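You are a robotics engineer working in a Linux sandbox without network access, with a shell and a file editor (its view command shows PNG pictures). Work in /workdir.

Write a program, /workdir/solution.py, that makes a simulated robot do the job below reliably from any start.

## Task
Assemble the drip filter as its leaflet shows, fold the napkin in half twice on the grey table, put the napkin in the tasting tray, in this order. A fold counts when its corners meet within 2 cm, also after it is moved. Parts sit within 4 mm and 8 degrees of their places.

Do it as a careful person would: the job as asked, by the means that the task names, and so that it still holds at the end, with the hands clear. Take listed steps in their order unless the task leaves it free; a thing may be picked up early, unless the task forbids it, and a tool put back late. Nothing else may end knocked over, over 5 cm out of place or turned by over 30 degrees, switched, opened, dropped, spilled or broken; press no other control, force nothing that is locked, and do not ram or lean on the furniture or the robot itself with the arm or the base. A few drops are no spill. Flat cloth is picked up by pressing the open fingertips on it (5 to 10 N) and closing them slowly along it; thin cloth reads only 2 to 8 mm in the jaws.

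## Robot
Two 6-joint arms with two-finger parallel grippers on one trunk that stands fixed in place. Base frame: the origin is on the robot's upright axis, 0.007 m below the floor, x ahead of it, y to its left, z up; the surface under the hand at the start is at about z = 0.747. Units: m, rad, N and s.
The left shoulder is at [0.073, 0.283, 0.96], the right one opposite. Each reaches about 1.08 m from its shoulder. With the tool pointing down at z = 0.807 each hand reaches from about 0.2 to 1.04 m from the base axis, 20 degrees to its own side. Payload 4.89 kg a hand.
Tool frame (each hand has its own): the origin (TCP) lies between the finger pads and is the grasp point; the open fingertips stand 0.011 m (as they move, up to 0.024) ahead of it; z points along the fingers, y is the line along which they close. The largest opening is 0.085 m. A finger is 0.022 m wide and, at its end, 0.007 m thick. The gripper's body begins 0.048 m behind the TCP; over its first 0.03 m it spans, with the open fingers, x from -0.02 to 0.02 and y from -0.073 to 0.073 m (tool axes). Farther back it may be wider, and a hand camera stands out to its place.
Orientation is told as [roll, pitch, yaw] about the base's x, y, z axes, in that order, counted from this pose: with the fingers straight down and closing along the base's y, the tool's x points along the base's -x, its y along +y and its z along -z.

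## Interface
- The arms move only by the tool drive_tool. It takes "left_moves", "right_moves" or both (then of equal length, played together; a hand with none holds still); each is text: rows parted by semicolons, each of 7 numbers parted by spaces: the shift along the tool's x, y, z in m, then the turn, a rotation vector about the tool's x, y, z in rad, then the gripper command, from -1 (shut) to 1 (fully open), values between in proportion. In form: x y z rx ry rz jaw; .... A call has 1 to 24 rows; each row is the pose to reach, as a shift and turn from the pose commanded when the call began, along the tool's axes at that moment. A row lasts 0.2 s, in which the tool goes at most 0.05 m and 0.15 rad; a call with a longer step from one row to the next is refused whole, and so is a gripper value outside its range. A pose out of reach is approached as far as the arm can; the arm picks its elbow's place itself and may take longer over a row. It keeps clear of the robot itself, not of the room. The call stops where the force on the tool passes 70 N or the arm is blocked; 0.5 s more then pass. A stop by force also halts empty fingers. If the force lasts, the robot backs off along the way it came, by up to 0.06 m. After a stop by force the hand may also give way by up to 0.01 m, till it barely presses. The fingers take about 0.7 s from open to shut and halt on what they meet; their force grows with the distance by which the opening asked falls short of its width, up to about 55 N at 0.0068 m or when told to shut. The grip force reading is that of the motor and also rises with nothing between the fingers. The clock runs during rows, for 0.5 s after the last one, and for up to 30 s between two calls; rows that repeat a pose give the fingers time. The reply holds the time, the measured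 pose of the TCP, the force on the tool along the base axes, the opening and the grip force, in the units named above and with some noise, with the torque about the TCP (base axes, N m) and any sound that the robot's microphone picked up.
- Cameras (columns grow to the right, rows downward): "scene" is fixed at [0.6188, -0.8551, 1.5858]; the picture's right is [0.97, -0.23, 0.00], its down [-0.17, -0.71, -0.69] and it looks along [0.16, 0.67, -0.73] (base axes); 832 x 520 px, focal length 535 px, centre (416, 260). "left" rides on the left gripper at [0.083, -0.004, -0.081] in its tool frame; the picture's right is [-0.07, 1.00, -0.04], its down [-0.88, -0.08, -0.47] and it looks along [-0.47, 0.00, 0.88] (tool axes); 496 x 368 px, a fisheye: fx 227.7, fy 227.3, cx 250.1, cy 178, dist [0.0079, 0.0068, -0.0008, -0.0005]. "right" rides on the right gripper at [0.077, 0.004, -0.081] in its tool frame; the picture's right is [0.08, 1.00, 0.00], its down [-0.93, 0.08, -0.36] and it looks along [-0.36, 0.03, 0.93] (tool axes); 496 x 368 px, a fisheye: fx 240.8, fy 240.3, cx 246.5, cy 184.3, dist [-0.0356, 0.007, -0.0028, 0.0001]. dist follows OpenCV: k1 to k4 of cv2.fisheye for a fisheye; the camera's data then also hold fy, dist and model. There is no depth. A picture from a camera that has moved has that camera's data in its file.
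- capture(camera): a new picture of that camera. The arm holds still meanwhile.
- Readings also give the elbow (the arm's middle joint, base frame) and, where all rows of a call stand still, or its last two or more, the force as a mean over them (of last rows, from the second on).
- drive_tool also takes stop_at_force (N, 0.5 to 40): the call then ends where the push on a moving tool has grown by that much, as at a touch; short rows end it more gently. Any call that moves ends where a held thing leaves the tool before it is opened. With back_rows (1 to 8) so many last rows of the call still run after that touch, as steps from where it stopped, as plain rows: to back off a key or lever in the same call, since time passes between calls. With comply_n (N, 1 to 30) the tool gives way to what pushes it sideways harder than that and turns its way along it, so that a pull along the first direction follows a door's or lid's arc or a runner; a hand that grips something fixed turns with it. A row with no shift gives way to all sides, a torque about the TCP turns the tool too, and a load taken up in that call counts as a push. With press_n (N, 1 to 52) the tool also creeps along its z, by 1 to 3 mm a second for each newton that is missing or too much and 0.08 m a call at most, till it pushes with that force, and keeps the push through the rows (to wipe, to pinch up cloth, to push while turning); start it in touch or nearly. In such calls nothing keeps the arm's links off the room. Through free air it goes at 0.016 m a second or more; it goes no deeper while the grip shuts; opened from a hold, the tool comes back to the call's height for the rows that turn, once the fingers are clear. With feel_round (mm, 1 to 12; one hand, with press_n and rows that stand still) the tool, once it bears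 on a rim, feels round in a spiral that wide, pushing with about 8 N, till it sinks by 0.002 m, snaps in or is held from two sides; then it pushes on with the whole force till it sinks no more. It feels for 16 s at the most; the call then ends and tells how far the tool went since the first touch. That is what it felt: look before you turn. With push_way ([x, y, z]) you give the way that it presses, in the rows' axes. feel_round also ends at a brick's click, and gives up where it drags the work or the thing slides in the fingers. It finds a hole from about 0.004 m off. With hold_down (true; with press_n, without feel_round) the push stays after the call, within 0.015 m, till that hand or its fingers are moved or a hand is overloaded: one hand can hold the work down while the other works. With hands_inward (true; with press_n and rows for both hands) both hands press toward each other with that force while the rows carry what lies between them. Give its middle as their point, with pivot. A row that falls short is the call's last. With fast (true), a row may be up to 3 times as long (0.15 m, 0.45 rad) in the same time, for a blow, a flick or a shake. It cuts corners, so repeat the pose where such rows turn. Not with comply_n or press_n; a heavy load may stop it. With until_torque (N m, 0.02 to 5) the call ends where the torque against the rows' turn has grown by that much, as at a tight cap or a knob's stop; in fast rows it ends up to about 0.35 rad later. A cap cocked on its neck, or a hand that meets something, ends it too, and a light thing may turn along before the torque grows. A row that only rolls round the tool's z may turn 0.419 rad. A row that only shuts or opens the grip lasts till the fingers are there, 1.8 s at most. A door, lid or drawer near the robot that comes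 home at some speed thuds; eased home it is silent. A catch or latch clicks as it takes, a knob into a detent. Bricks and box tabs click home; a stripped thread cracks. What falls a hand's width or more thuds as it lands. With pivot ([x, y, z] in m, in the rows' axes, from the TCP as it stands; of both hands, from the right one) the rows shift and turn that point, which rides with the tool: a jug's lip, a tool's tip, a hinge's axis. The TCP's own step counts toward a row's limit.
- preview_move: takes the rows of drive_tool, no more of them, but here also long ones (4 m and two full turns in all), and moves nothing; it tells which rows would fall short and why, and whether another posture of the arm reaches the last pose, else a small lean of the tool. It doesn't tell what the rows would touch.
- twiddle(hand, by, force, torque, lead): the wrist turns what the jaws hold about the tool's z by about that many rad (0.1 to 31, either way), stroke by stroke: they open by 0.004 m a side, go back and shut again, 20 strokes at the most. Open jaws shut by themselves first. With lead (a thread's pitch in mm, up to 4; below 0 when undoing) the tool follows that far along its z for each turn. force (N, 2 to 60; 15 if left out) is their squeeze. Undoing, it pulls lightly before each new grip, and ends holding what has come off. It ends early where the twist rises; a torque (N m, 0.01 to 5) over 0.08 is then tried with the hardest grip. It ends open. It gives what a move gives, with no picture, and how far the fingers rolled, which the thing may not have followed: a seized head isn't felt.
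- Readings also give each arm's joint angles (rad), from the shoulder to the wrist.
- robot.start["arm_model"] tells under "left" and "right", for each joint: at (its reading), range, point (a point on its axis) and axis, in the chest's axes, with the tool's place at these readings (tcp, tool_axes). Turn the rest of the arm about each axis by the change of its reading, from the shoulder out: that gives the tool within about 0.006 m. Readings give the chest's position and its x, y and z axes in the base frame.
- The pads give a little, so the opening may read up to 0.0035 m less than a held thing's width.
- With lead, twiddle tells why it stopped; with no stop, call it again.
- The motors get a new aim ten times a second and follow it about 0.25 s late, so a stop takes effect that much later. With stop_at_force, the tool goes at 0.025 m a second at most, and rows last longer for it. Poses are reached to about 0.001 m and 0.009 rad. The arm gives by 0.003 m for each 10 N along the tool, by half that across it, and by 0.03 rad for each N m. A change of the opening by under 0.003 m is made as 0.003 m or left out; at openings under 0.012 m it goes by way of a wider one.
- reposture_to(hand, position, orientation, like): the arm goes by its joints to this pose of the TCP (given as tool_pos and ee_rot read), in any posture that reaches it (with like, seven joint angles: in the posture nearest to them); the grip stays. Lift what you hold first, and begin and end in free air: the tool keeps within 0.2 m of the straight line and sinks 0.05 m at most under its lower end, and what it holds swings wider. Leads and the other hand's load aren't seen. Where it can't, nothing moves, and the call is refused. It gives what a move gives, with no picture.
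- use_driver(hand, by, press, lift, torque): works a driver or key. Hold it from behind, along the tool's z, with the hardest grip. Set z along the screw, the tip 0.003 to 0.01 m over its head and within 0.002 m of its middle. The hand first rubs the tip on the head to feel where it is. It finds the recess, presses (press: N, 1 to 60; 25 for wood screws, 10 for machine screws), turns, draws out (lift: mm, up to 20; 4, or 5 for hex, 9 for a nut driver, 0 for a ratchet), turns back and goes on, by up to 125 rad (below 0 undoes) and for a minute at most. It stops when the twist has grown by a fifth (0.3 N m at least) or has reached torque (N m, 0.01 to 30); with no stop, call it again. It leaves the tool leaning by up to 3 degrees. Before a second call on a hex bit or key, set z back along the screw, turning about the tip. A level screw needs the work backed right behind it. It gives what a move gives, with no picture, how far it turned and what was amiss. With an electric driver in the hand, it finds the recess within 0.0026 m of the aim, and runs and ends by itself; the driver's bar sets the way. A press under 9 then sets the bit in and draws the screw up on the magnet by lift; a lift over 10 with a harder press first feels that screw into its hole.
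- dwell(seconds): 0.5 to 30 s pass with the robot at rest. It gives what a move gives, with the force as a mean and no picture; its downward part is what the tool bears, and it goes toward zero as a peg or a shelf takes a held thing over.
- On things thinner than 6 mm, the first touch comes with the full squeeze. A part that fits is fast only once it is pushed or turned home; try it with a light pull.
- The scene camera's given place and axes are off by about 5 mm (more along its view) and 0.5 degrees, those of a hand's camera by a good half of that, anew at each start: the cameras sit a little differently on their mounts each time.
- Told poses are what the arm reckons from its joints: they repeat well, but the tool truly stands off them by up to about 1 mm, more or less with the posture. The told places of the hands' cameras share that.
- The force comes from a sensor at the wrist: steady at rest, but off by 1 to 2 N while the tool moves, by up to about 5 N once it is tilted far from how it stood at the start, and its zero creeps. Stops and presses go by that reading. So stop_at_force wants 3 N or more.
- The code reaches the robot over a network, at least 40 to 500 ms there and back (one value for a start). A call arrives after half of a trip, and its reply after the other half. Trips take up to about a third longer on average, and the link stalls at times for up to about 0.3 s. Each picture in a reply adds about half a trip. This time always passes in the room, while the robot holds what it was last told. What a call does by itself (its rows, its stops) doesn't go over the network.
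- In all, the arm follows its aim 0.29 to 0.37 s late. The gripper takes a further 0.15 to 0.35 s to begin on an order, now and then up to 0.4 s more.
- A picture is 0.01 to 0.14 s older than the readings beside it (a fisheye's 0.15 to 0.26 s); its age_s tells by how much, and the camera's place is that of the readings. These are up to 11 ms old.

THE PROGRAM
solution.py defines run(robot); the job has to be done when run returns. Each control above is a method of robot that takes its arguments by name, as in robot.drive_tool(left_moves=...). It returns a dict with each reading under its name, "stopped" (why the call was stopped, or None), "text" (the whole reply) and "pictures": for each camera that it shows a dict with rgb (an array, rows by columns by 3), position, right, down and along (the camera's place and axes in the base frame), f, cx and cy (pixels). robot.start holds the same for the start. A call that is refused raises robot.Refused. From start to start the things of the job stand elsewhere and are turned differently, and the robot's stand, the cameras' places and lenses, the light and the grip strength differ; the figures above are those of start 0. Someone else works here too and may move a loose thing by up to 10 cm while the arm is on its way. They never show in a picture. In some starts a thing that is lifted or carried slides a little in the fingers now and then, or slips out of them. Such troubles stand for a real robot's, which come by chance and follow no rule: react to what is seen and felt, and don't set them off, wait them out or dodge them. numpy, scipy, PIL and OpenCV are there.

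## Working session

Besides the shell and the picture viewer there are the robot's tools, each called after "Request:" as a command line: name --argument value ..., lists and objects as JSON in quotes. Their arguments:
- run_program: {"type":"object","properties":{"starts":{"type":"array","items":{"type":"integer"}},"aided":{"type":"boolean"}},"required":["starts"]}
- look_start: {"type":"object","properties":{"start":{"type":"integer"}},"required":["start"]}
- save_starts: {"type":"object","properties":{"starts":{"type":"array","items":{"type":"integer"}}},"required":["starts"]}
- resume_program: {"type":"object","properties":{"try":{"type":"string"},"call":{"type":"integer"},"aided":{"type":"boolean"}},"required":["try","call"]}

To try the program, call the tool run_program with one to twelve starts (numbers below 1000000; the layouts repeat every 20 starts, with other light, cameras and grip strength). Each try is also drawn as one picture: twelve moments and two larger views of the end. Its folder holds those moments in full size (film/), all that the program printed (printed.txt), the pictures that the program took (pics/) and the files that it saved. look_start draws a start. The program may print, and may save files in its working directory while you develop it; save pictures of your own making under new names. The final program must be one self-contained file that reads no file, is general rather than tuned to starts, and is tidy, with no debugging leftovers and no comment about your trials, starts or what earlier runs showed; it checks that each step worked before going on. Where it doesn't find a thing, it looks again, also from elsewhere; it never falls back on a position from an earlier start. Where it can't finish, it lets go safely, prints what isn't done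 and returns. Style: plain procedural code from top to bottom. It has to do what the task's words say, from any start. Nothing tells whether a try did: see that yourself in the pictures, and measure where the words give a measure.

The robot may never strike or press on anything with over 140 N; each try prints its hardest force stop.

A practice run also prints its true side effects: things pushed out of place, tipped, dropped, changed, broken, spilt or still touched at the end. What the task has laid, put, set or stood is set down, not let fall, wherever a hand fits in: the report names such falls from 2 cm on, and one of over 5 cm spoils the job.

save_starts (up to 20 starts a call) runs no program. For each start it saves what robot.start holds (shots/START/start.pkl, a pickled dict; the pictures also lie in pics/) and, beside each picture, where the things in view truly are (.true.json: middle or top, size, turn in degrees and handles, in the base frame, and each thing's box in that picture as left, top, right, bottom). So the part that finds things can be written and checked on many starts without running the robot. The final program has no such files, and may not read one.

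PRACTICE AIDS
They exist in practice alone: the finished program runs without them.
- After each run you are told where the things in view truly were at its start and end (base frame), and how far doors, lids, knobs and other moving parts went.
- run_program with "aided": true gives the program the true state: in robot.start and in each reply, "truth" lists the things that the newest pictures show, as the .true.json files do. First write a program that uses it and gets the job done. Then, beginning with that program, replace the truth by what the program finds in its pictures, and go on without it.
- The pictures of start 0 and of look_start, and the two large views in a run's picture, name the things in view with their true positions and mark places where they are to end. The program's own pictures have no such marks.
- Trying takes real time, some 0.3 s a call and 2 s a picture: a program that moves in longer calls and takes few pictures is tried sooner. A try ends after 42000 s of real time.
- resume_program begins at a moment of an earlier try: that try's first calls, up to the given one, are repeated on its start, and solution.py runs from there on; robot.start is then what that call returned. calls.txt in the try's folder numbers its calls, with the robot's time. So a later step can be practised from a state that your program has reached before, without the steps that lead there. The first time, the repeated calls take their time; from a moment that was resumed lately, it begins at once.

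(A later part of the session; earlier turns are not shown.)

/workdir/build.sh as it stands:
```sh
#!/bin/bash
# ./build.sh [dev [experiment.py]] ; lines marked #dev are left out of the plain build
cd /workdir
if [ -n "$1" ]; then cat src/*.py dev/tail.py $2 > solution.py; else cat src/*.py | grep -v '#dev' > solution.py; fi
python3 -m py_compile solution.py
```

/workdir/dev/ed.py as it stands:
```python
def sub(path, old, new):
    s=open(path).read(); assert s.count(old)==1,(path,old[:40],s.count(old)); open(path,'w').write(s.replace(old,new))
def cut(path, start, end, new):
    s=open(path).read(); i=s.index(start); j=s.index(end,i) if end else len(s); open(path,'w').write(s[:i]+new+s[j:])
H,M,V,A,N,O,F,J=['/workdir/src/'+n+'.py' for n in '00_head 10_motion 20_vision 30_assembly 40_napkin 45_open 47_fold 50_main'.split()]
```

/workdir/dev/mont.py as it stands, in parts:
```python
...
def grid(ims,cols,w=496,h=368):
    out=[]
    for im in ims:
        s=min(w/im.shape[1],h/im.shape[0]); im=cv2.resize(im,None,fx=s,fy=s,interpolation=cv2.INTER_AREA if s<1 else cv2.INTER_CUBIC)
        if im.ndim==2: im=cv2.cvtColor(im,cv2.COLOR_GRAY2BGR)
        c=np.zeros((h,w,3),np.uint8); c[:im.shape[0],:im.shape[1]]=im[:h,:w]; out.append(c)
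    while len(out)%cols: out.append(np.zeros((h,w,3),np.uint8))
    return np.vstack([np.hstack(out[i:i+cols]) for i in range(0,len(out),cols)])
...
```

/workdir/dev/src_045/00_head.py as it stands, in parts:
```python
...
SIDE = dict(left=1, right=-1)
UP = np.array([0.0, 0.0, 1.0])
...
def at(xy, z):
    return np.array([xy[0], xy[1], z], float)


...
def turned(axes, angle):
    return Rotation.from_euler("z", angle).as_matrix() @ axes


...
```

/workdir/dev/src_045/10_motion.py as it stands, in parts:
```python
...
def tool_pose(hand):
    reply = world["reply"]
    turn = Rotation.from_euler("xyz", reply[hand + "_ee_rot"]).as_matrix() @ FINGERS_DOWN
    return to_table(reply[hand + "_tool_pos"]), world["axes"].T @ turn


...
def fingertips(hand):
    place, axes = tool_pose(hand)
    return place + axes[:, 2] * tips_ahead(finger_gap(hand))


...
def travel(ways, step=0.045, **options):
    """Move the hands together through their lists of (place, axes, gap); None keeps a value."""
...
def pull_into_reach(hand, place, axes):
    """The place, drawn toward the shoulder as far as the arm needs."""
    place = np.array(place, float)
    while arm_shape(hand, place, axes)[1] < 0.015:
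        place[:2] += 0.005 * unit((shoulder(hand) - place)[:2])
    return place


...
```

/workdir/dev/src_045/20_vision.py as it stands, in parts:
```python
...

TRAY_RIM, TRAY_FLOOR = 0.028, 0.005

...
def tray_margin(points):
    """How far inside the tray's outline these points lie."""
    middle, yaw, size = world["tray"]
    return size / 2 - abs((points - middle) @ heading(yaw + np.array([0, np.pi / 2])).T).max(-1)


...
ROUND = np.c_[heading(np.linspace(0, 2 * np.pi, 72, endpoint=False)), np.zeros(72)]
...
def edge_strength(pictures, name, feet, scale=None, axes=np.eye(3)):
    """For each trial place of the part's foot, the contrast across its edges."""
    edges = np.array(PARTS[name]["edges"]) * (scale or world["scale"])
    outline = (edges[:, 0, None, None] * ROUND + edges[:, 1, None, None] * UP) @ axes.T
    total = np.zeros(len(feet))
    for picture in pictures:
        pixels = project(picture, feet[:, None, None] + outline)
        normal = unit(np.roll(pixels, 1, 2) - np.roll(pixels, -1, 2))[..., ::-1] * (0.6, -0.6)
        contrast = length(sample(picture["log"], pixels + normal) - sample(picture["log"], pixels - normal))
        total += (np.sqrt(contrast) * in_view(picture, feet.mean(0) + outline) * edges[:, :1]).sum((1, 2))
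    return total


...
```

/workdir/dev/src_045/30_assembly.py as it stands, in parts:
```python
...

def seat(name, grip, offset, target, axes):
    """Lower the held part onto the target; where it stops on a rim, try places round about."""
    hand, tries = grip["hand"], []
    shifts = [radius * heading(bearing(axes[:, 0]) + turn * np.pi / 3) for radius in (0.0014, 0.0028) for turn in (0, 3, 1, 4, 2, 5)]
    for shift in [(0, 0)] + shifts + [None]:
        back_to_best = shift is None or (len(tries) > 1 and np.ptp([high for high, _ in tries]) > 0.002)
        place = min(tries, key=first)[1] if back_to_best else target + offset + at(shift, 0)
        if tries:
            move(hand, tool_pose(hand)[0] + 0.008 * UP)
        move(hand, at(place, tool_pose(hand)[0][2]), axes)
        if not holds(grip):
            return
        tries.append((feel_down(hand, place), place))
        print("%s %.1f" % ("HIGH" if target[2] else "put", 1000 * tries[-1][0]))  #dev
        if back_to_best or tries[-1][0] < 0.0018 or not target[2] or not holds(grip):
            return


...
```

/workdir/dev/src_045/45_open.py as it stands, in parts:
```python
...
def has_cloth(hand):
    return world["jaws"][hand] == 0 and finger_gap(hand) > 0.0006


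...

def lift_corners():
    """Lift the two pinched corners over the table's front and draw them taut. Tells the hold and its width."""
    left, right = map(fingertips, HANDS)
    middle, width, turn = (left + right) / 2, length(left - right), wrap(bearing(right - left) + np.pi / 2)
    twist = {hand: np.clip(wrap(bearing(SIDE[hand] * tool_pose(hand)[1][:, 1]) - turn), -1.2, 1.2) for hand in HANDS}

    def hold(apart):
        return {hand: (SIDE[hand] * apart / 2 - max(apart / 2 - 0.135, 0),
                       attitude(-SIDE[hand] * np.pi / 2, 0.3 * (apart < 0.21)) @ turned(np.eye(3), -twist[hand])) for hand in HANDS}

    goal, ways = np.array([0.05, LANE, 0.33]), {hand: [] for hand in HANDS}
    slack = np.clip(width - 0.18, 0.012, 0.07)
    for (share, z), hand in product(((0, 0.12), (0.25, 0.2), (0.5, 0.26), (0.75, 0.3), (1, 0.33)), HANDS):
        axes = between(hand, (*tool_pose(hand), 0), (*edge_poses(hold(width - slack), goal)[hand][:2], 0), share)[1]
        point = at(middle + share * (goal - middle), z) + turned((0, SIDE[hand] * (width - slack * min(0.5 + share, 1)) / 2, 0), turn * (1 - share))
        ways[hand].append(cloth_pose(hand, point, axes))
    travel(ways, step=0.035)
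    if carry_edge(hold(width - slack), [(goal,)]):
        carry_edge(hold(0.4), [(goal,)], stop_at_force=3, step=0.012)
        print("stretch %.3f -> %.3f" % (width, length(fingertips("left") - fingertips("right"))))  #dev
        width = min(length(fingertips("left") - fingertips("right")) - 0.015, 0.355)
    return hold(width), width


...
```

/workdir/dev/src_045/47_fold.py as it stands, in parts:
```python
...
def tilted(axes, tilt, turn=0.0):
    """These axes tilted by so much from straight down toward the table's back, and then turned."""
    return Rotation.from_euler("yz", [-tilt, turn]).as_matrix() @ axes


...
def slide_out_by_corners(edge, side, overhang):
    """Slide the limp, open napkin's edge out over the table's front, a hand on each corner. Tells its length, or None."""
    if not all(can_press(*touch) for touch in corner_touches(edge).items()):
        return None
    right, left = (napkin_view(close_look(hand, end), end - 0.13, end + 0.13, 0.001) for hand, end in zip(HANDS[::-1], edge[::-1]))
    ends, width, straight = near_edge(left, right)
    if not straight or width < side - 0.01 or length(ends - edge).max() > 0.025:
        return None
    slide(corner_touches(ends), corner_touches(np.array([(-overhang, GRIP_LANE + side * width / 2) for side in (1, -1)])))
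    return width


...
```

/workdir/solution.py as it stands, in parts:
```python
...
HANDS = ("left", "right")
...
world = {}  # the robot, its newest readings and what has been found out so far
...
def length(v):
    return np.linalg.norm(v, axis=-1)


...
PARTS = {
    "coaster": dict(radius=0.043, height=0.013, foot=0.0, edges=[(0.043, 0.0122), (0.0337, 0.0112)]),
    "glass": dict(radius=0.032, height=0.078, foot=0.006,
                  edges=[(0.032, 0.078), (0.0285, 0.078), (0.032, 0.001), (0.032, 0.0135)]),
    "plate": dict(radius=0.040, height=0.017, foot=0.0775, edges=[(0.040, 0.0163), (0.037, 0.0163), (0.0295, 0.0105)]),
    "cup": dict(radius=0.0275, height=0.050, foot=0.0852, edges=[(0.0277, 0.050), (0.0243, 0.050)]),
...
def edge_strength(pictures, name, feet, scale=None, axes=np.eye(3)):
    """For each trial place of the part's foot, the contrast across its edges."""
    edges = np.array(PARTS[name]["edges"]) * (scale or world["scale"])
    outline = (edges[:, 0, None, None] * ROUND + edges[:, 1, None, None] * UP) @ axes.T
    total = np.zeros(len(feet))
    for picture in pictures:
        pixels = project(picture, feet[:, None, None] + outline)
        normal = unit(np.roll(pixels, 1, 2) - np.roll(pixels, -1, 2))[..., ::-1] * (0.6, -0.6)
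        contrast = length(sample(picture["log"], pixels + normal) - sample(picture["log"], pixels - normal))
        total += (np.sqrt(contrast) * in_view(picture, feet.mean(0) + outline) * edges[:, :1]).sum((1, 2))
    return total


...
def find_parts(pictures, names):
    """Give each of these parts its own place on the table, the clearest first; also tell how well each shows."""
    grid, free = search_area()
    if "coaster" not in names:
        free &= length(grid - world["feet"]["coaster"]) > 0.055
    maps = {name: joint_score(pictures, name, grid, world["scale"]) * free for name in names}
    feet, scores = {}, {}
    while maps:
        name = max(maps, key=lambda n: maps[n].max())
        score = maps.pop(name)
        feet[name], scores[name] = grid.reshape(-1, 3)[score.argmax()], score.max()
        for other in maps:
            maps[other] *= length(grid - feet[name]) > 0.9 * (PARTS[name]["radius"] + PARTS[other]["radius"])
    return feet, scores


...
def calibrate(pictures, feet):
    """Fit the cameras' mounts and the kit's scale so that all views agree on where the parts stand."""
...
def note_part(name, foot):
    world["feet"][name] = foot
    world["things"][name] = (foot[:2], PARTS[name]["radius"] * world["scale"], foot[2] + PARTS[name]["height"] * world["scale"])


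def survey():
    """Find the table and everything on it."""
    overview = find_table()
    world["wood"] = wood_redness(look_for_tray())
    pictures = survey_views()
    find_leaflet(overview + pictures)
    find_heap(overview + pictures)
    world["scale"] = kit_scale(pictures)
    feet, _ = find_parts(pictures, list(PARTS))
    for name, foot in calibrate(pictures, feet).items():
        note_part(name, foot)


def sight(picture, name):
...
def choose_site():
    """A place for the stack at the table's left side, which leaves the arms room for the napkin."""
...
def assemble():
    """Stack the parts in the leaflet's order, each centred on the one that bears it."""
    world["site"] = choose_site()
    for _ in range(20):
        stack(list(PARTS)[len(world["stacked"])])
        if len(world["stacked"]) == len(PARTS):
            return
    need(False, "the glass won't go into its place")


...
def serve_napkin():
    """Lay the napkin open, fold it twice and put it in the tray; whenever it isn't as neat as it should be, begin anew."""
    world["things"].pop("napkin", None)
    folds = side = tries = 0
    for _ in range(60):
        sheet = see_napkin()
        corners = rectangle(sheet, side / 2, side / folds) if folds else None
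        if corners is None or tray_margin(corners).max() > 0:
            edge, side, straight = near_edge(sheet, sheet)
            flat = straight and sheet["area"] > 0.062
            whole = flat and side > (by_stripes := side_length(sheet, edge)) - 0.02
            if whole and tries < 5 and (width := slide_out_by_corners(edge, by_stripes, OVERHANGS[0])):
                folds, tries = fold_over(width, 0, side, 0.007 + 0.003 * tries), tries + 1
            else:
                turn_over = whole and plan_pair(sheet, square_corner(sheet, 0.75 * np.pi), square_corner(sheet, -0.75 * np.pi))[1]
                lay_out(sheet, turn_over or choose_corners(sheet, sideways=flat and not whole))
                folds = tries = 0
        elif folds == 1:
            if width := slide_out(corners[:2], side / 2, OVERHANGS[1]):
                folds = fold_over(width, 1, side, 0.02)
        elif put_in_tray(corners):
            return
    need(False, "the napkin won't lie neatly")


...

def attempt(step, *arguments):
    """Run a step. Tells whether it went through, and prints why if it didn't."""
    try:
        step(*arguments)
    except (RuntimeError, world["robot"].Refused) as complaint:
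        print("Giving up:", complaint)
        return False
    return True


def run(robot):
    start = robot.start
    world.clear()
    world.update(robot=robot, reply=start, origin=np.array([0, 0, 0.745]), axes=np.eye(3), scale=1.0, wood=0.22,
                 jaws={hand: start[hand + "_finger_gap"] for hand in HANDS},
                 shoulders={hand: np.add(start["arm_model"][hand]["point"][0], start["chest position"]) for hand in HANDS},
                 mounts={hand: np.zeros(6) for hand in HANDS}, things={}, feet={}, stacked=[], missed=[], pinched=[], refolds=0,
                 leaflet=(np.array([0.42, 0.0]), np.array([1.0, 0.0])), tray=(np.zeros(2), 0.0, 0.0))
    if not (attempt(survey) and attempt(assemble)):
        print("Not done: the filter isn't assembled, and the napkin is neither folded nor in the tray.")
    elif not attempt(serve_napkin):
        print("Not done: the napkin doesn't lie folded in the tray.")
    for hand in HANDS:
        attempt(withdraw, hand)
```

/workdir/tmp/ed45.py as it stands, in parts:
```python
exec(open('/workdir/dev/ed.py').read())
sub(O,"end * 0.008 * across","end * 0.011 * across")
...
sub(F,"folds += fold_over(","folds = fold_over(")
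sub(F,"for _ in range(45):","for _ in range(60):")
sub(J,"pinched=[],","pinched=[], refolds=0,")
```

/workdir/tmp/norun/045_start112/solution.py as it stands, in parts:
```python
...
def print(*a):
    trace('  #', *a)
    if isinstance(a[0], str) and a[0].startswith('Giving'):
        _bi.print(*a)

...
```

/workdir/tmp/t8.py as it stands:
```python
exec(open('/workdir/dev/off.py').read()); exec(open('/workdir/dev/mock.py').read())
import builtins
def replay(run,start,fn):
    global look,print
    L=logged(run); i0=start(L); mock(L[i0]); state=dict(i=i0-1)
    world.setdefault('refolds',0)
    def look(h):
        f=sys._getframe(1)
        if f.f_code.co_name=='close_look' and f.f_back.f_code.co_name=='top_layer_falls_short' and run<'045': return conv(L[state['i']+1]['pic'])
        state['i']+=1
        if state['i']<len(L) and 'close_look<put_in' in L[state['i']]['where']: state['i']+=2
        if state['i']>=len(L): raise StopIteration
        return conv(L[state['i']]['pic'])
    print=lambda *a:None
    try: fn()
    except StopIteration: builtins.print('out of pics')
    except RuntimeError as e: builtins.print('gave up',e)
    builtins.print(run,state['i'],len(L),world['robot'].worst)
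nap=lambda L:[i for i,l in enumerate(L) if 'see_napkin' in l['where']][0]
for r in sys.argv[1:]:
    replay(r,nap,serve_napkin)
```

```bash
cd /workdir && cat > tmp/ed46.py <<'E'
exec(open('/workdir/dev/ed.py').read())
cut(J,'def attempt(','def run(robot)','''def attempt(step, *arguments):
    """Run a step. Tells whether it went through, and prints why if it didn't."""
    try:
        step(*arguments)
    except (RuntimeError, ValueError, cv2.error, world["robot"].Refused) as complaint:
        print("Broken off:", complaint)
        return False
    return True


def clear_hands():
    for hand in HANDS:
        attempt(withdraw, hand)


def carry_out(step):
    """Run a step; if it breaks off, clear the hands and take it up once more. Tells whether it is done."""
    for _ in range(2):
        if attempt(step):
            return True
        clear_hands()
    return False


''')
cut(J,'    if not (attempt(survey)','','''    if not (carry_out(survey) and carry_out(assemble)):
        print("Not done: the filter isn't assembled, and the napkin is neither folded nor in the tray.")
    elif not carry_out(serve_napkin):
        print("Not done: the napkin doesn't lie folded in the tray.")
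    else:
        clear_hands()
''')
sub(A,'''    world["site"] = choose_site()
    for _ in range(20):''','''    for _ in range(20):''')
sub(A,'''    for name, foot in calibrate(pictures, feet).items():
        note_part(name, foot)
''','''    for name, foot in calibrate(pictures, feet).items():
        note_part(name, foot)
    world["site"] = choose_site()
''')
sub(A,'"""Find the table and everything on it."""','"""Find the table and everything on it, and choose where to build the filter."""')
sub(F,"for _ in range(60):","for _ in range(45):")
sub(V,"For each trial place of the part's foot","For each of these places of the part's foot")
sub(V,'''        for other in maps:
            maps[other] *= length(grid - feet[name]) > 0.9 * (PARTS[name]["radius"] + PARTS[other]["radius"])''','''        for rival in maps:
            maps[rival] *= length(grid - feet[name]) > 0.9 * (PARTS[name]["radius"] + PARTS[rival]["radius"])''')
E
python3 tmp/ed46.py && ./build.sh && awk 'length>132 {print FILENAME": "$0}' src/*.py | grep -v "#dev"; python3 - <<'E'
import ast,re
s=open('/workdir/solution.py').read(); t=ast.parse(s)
for n in t.body:
    names=[n.name] if isinstance(n,ast.FunctionDef) else [x.id for x in ast.walk(n) if isinstance(x,ast.Name) and isinstance(x.ctx,ast.Store)] if isinstance(n,ast.Assign) else [a.asname or a.name for a in n.names] if isinstance(n,(ast.Import,ast.ImportFrom)) else []
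    for x in names:
        if len(re.findall(r'\b%s\b'%x,s))<2: print('unused',x)
    if isinstance(n,ast.FunctionDef):
        st={x.id for x in ast.walk(n) if isinstance(x,ast.Name) and isinstance(x.ctx,ast.Store)}|{a.arg for a in n.args.args}; ld={x.id for x in ast.walk(n) if isinstance(x,ast.Name) and isinstance(x.ctx,ast.Load)}
        if st-ld-{'_'}: print(n.name,st-ld-{'_'})
print(re.findall(r'edge_strength\(.*',s))
print([i for i,l in enumerate(s.split('\n')) if l.startswith('# ----') and s.split('\n')[i-2]!=''], '\n\n\n\n' in s)
E
```

```text
src/20_vision.py:     cloth = morph(morph(view @ (1, -1, 0) > world["wood"] + 0.2, cv2.MORPH_OPEN, 15), cv2.MORPH_DILATE, 15) & (tray_margin(grid[..., :2]) < 0)
src/30_assembly.py:     shifts = [radius * heading(bearing(axes[:, 0]) + turn * np.pi / 3) for radius in (0.0014, 0.0028) for turn in (0, 3, 1, 4, 2, 5)]
src/30_assembly.py:         in_the_way = [n for n in list(PARTS)[1:] if name == "coaster" and length(world["feet"][n] - target) < 0.06 + PARTS[n]["radius"]]
src/40_napkin.py:     return np.array([left[end], right[end]]), length(line), straight > 0.975 and bulge < 0.025 and min(left["own"], right["own"]) > 0.7
src/45_open.py:     soles = np.array([side * (PINCH / 2 + 0.008) * across + end * 0.011 * across[::-1] * (1, -1) for side in (1, -1) for end in (1, -1)])
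src/45_open.py:     return {hand: cloth_pose(hand, middle + turned((0, aside, 0), turn), turned(axes, turn)) for hand, (aside, axes) in hold.items()}
src/45_open.py:     travel({hand: [(tool_pose(hand)[0] - UP * max(fingertips(hand)[2] - 0.015, 0) * has_cloth(hand), None, None)] for hand in hands})
src/45_open.py:     travel({hand: [(pull_into_reach(hand, tool_pose(hand)[0] + 0.09 * UP, tool_pose(hand)[1]), None, None)] for hand in hands}, step=0.02)
src/45_open.py:         point = at(middle + share * (goal - middle), z) + turned((0, SIDE[hand] * (width - slack * min(0.5 + share, 1)) / 2, 0), turn * (1 - share))
src/45_open.py:     """Each hand's corner and axes: for two corners that seem to end one edge (a side edge, if asked), else for the most likely one."""
src/47_fold.py:     travel({hand: [cloth_pose(hand, at(ends.mean(0), z) + turned((overhang + grip_line(axes) + short, aside, 0), turn), tilted(axes, tilt, turn))
src/47_fold.py:         stages = ((size / 2 + 0.02, 0.2, 0.5), (size / 2 + 0.02, 0.15, 0.5), (0.03, 0.07, 0.75), (home + 0.005, 0.04, 0.75), (home, 0.016, 0.75))
unused TRAY_FLOOR
seat {'name'}
['edge_strength(pictures, name, feet, scale=None, axes=np.eye(3)):', 'edge_strength(pictures, name, feet).argmax()]', 'edge_strength(pictures, n, feet[n][None], s)[0] for n in names))']
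[1094, 1348] False
```

```bash
cd /workdir && cat > tmp/ed47.py <<'E'
exec(open('/workdir/dev/ed.py').read())
sub(V,"TRAY_RIM, TRAY_FLOOR = 0.028, 0.005","TRAY_RIM = 0.028  # its height")
sub(V,"feet, scale=None, axes=np.eye(3)):","feet, scale=None):")
sub(V,"    outline = (edges[:, 0, None, None] * ROUND + edges[:, 1, None, None] * UP) @ axes.T\n","    rings = edges[:, 0, None, None] * ROUND + edges[:, 1, None, None] * UP\n")
sub(V,"feet[:, None, None] + outline)","feet[:, None, None] + rings)")
sub(V,"feet.mean(0) + outline)","feet.mean(0) + rings)")
sub(V,"cv2.MORPH_DILATE, 15) & (tray_margin(grid[..., :2]) < 0)\n","cv2.MORPH_DILATE, 15)\n    cloth &= tray_margin(grid[..., :2]) < 0\n")
sub(A,"def seat(name, grip,","def seat(grip,")
sub(A,"        seat(name, grip,","        seat(grip,")
sub(A,"turn * np.pi / 3) for radius in","turn * np.pi / 3)\n              for radius in")
sub(A,'''list(PARTS)[1:] if name == "coaster" and length''','''list(PARTS)[1:]
                      if name == "coaster" and length''')
sub(N,'''    return np.array([left[end], right[end]]), length(line), straight > 0.975 and bulge < 0.025 and min(left["own"], right["own"]) > 0.7''',
'''    neat = straight > 0.975 and bulge < 0.025 and min(left["own"], right["own"]) > 0.7
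    return np.array([left[end], right[end]]), length(line), neat''')
sub(O,"across[::-1] * (1, -1) for side in (1, -1) for end","across[::-1] * (1, -1)\n                      for side in (1, -1) for end")
sub(O,"turned(axes, turn)) for hand, (aside, axes) in hold.items()}","turned(axes, turn))\n            for hand, (aside, axes) in hold.items()}")
cut(O,"    travel({hand: [(tool_pose(hand)[0] - UP * max(fingertips","\n\ndef lift_corners",'''    drops = {hand: max(fingertips(hand)[2] - 0.015, 0) * has_cloth(hand) for hand in hands}
    travel({hand: [(tool_pose(hand)[0] - UP * drop, None, None)] for hand, drop in drops.items()})
    travel({hand: [(None, None, 0.015), (None, None, 0.03)] for hand in hands})
    risen = {hand: pull_into_reach(hand, tool_pose(hand)[0] + 0.09 * UP, tool_pose(hand)[1]) for hand in hands}
    travel({hand: [(place, None, None)] for hand, place in risen.items()}, step=0.02)
''')
sub(O,'''        point = at(middle + share * (goal - middle), z) + turned((0, SIDE[hand] * (width - slack * min(0.5 + share, 1)) / 2, 0), turn * (1 - share))
''','''        aside = SIDE[hand] * (width - slack * min(0.5 + share, 1)) / 2
        point = at(middle + share * (goal - middle), z) + turned((0, aside, 0), turn * (1 - share))
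''')
sub(F,"+ short, aside, 0), turn), tilted(axes, tilt, turn))","+ short, aside, 0), turn),\n                              tilted(axes, tilt, turn))")
sub(F,"(0.03, 0.07, 0.75), (home + 0.005","(0.03, 0.07, 0.75),\n                  (home + 0.005")
sub(F,"GRIP_LANE + side * width / 2) for side in (1, -1)]","GRIP_LANE + way * width / 2) for way in (1, -1)]")
for f in (H,M,V,A,N,O,F):
    s=open(f).read(); open(f,'w').write(s.strip('\n')+'\n\n\n')
E
python3 tmp/ed47.py && ./build.sh && python3 tmp/t8.py 045_start113 045_start116 | tail -4 && ls tmp/t*.py && cat dev/mock.py | head -60
```

```text
045_start113 55 56 {'room': (-0.013, 'put_in_trayr'), 'arms': (-0.022, 'grip_edge'), 'spare': (0.008, 'pinchl')}
045_start116 92 93 {'room': (-0.013, 'put_in_trayr'), 'arms': (-0.021, 'grip_edge'), 'spare': (0.01, 'feel_downl')}
tmp/t1.py
tmp/t10.py
tmp/t2.py
tmp/t3.py
tmp/t4.py
tmp/t5.py
tmp/t6.py
tmp/t7.py
tmp/t8.py
tmp/t9.py
# kinematic stand-in for the robot: exec after dev/off.py, then mock(logged_entry); .worst = least room to things / between arms / spare reach
class Mock:
    class Refused(Exception): pass
    def __init__(s,loud):
        s.r={'stopped':None}; s.floor=0.0015; s.loud=loud; s.worst=dict(room=(1,''),arms=(1,''),spare=(1,'')); s.rows=0
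        for h in HANDS: s.r.update({h+'_tool_pos':np.array([.46,.483*SIDE[h],1.06]),h+'_ee_rot':[0,0,0],h+'_finger_gap':.085})
    def drive_tool(s,**k):
        s.r=dict(s.r); f=sys._getframe(2); balls={}
        while f.f_code.co_name in('travel','move','glide','fly','carry_edge'): f=f.f_back
        who=f.f_code.co_name
        for h in HANDS:
            balls[h]=[arm_balls(h,*tool_pose(h),finger_gap(h))]*25
            if h+'_moves' not in k: continue
            rows=np.array([r.split() for r in k[h+'_moves'].split(';')],float); assert len(rows)<=24
            R0=Rotation.from_euler('xyz',s.r[h+'_ee_rot']).as_matrix()@FINGERS_DOWN; p0=s.r[h+'_tool_pos']
            full=np.vstack([np.zeros(7),rows]); rot=Rotation.from_rotvec(full[:,3:6])
            assert length(np.diff(full[:,:3],axis=0)).max()<=.05 and (rot[:-1].inv()*rot[1:]).magnitude().max()<=.15,'long row '+who
            poses=[(to_table(p0+R0@r[:3]),world['axes'].T@R0@q.as_matrix(),(r[6]+1)*.0425) for r,q in zip(full,rot)]
            balls[h]=[arm_balls(h,*p) for p in poses]
            for key,v in (('room',min(map(room_left,balls[h]))),('spare',min(arm_shape(h,*p[:2])[1] for p in poses))): s.worst[key]=min(s.worst[key],(round(float(v),3),who+h[0]))
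            s.r.update({h+'_tool_pos':p0+R0@rows[-1,:3],h+'_ee_rot':Rotation.from_matrix(R0@rot[-1].as_matrix()@FINGERS_DOWN).as_euler('xyz'),h+'_finger_gap':max((rows[-1,6]+1)*.0425,s.floor)})
            if s.loud: sys.stdout.write('   %s %s %d %s\n'%(who,h[0],len(rows),np.round(to_table(s.r[h+'_tool_pos']),3)))
        s.rows+=len(rows)
        s.worst['arms']=min(s.worst['arms'],(round(float(min(map(room_between,*balls.values()))),3),who))
        return s.r
def mock(l,loud=False):
    use(l); world['robot']=Mock(loud); world['reply']=world['robot'].r; world['jaws']={h:.085 for h in HANDS}; world['pinched']=[]
def snap(*a): pass
```

```bash
cd /workdir && ./build.sh && cp -r src dev/src_046 && cp solution.py dev/final_046.py && md5sum solution.py
```

```text
40d2b24473050b294c69f573210ed8e9  solution.py
```

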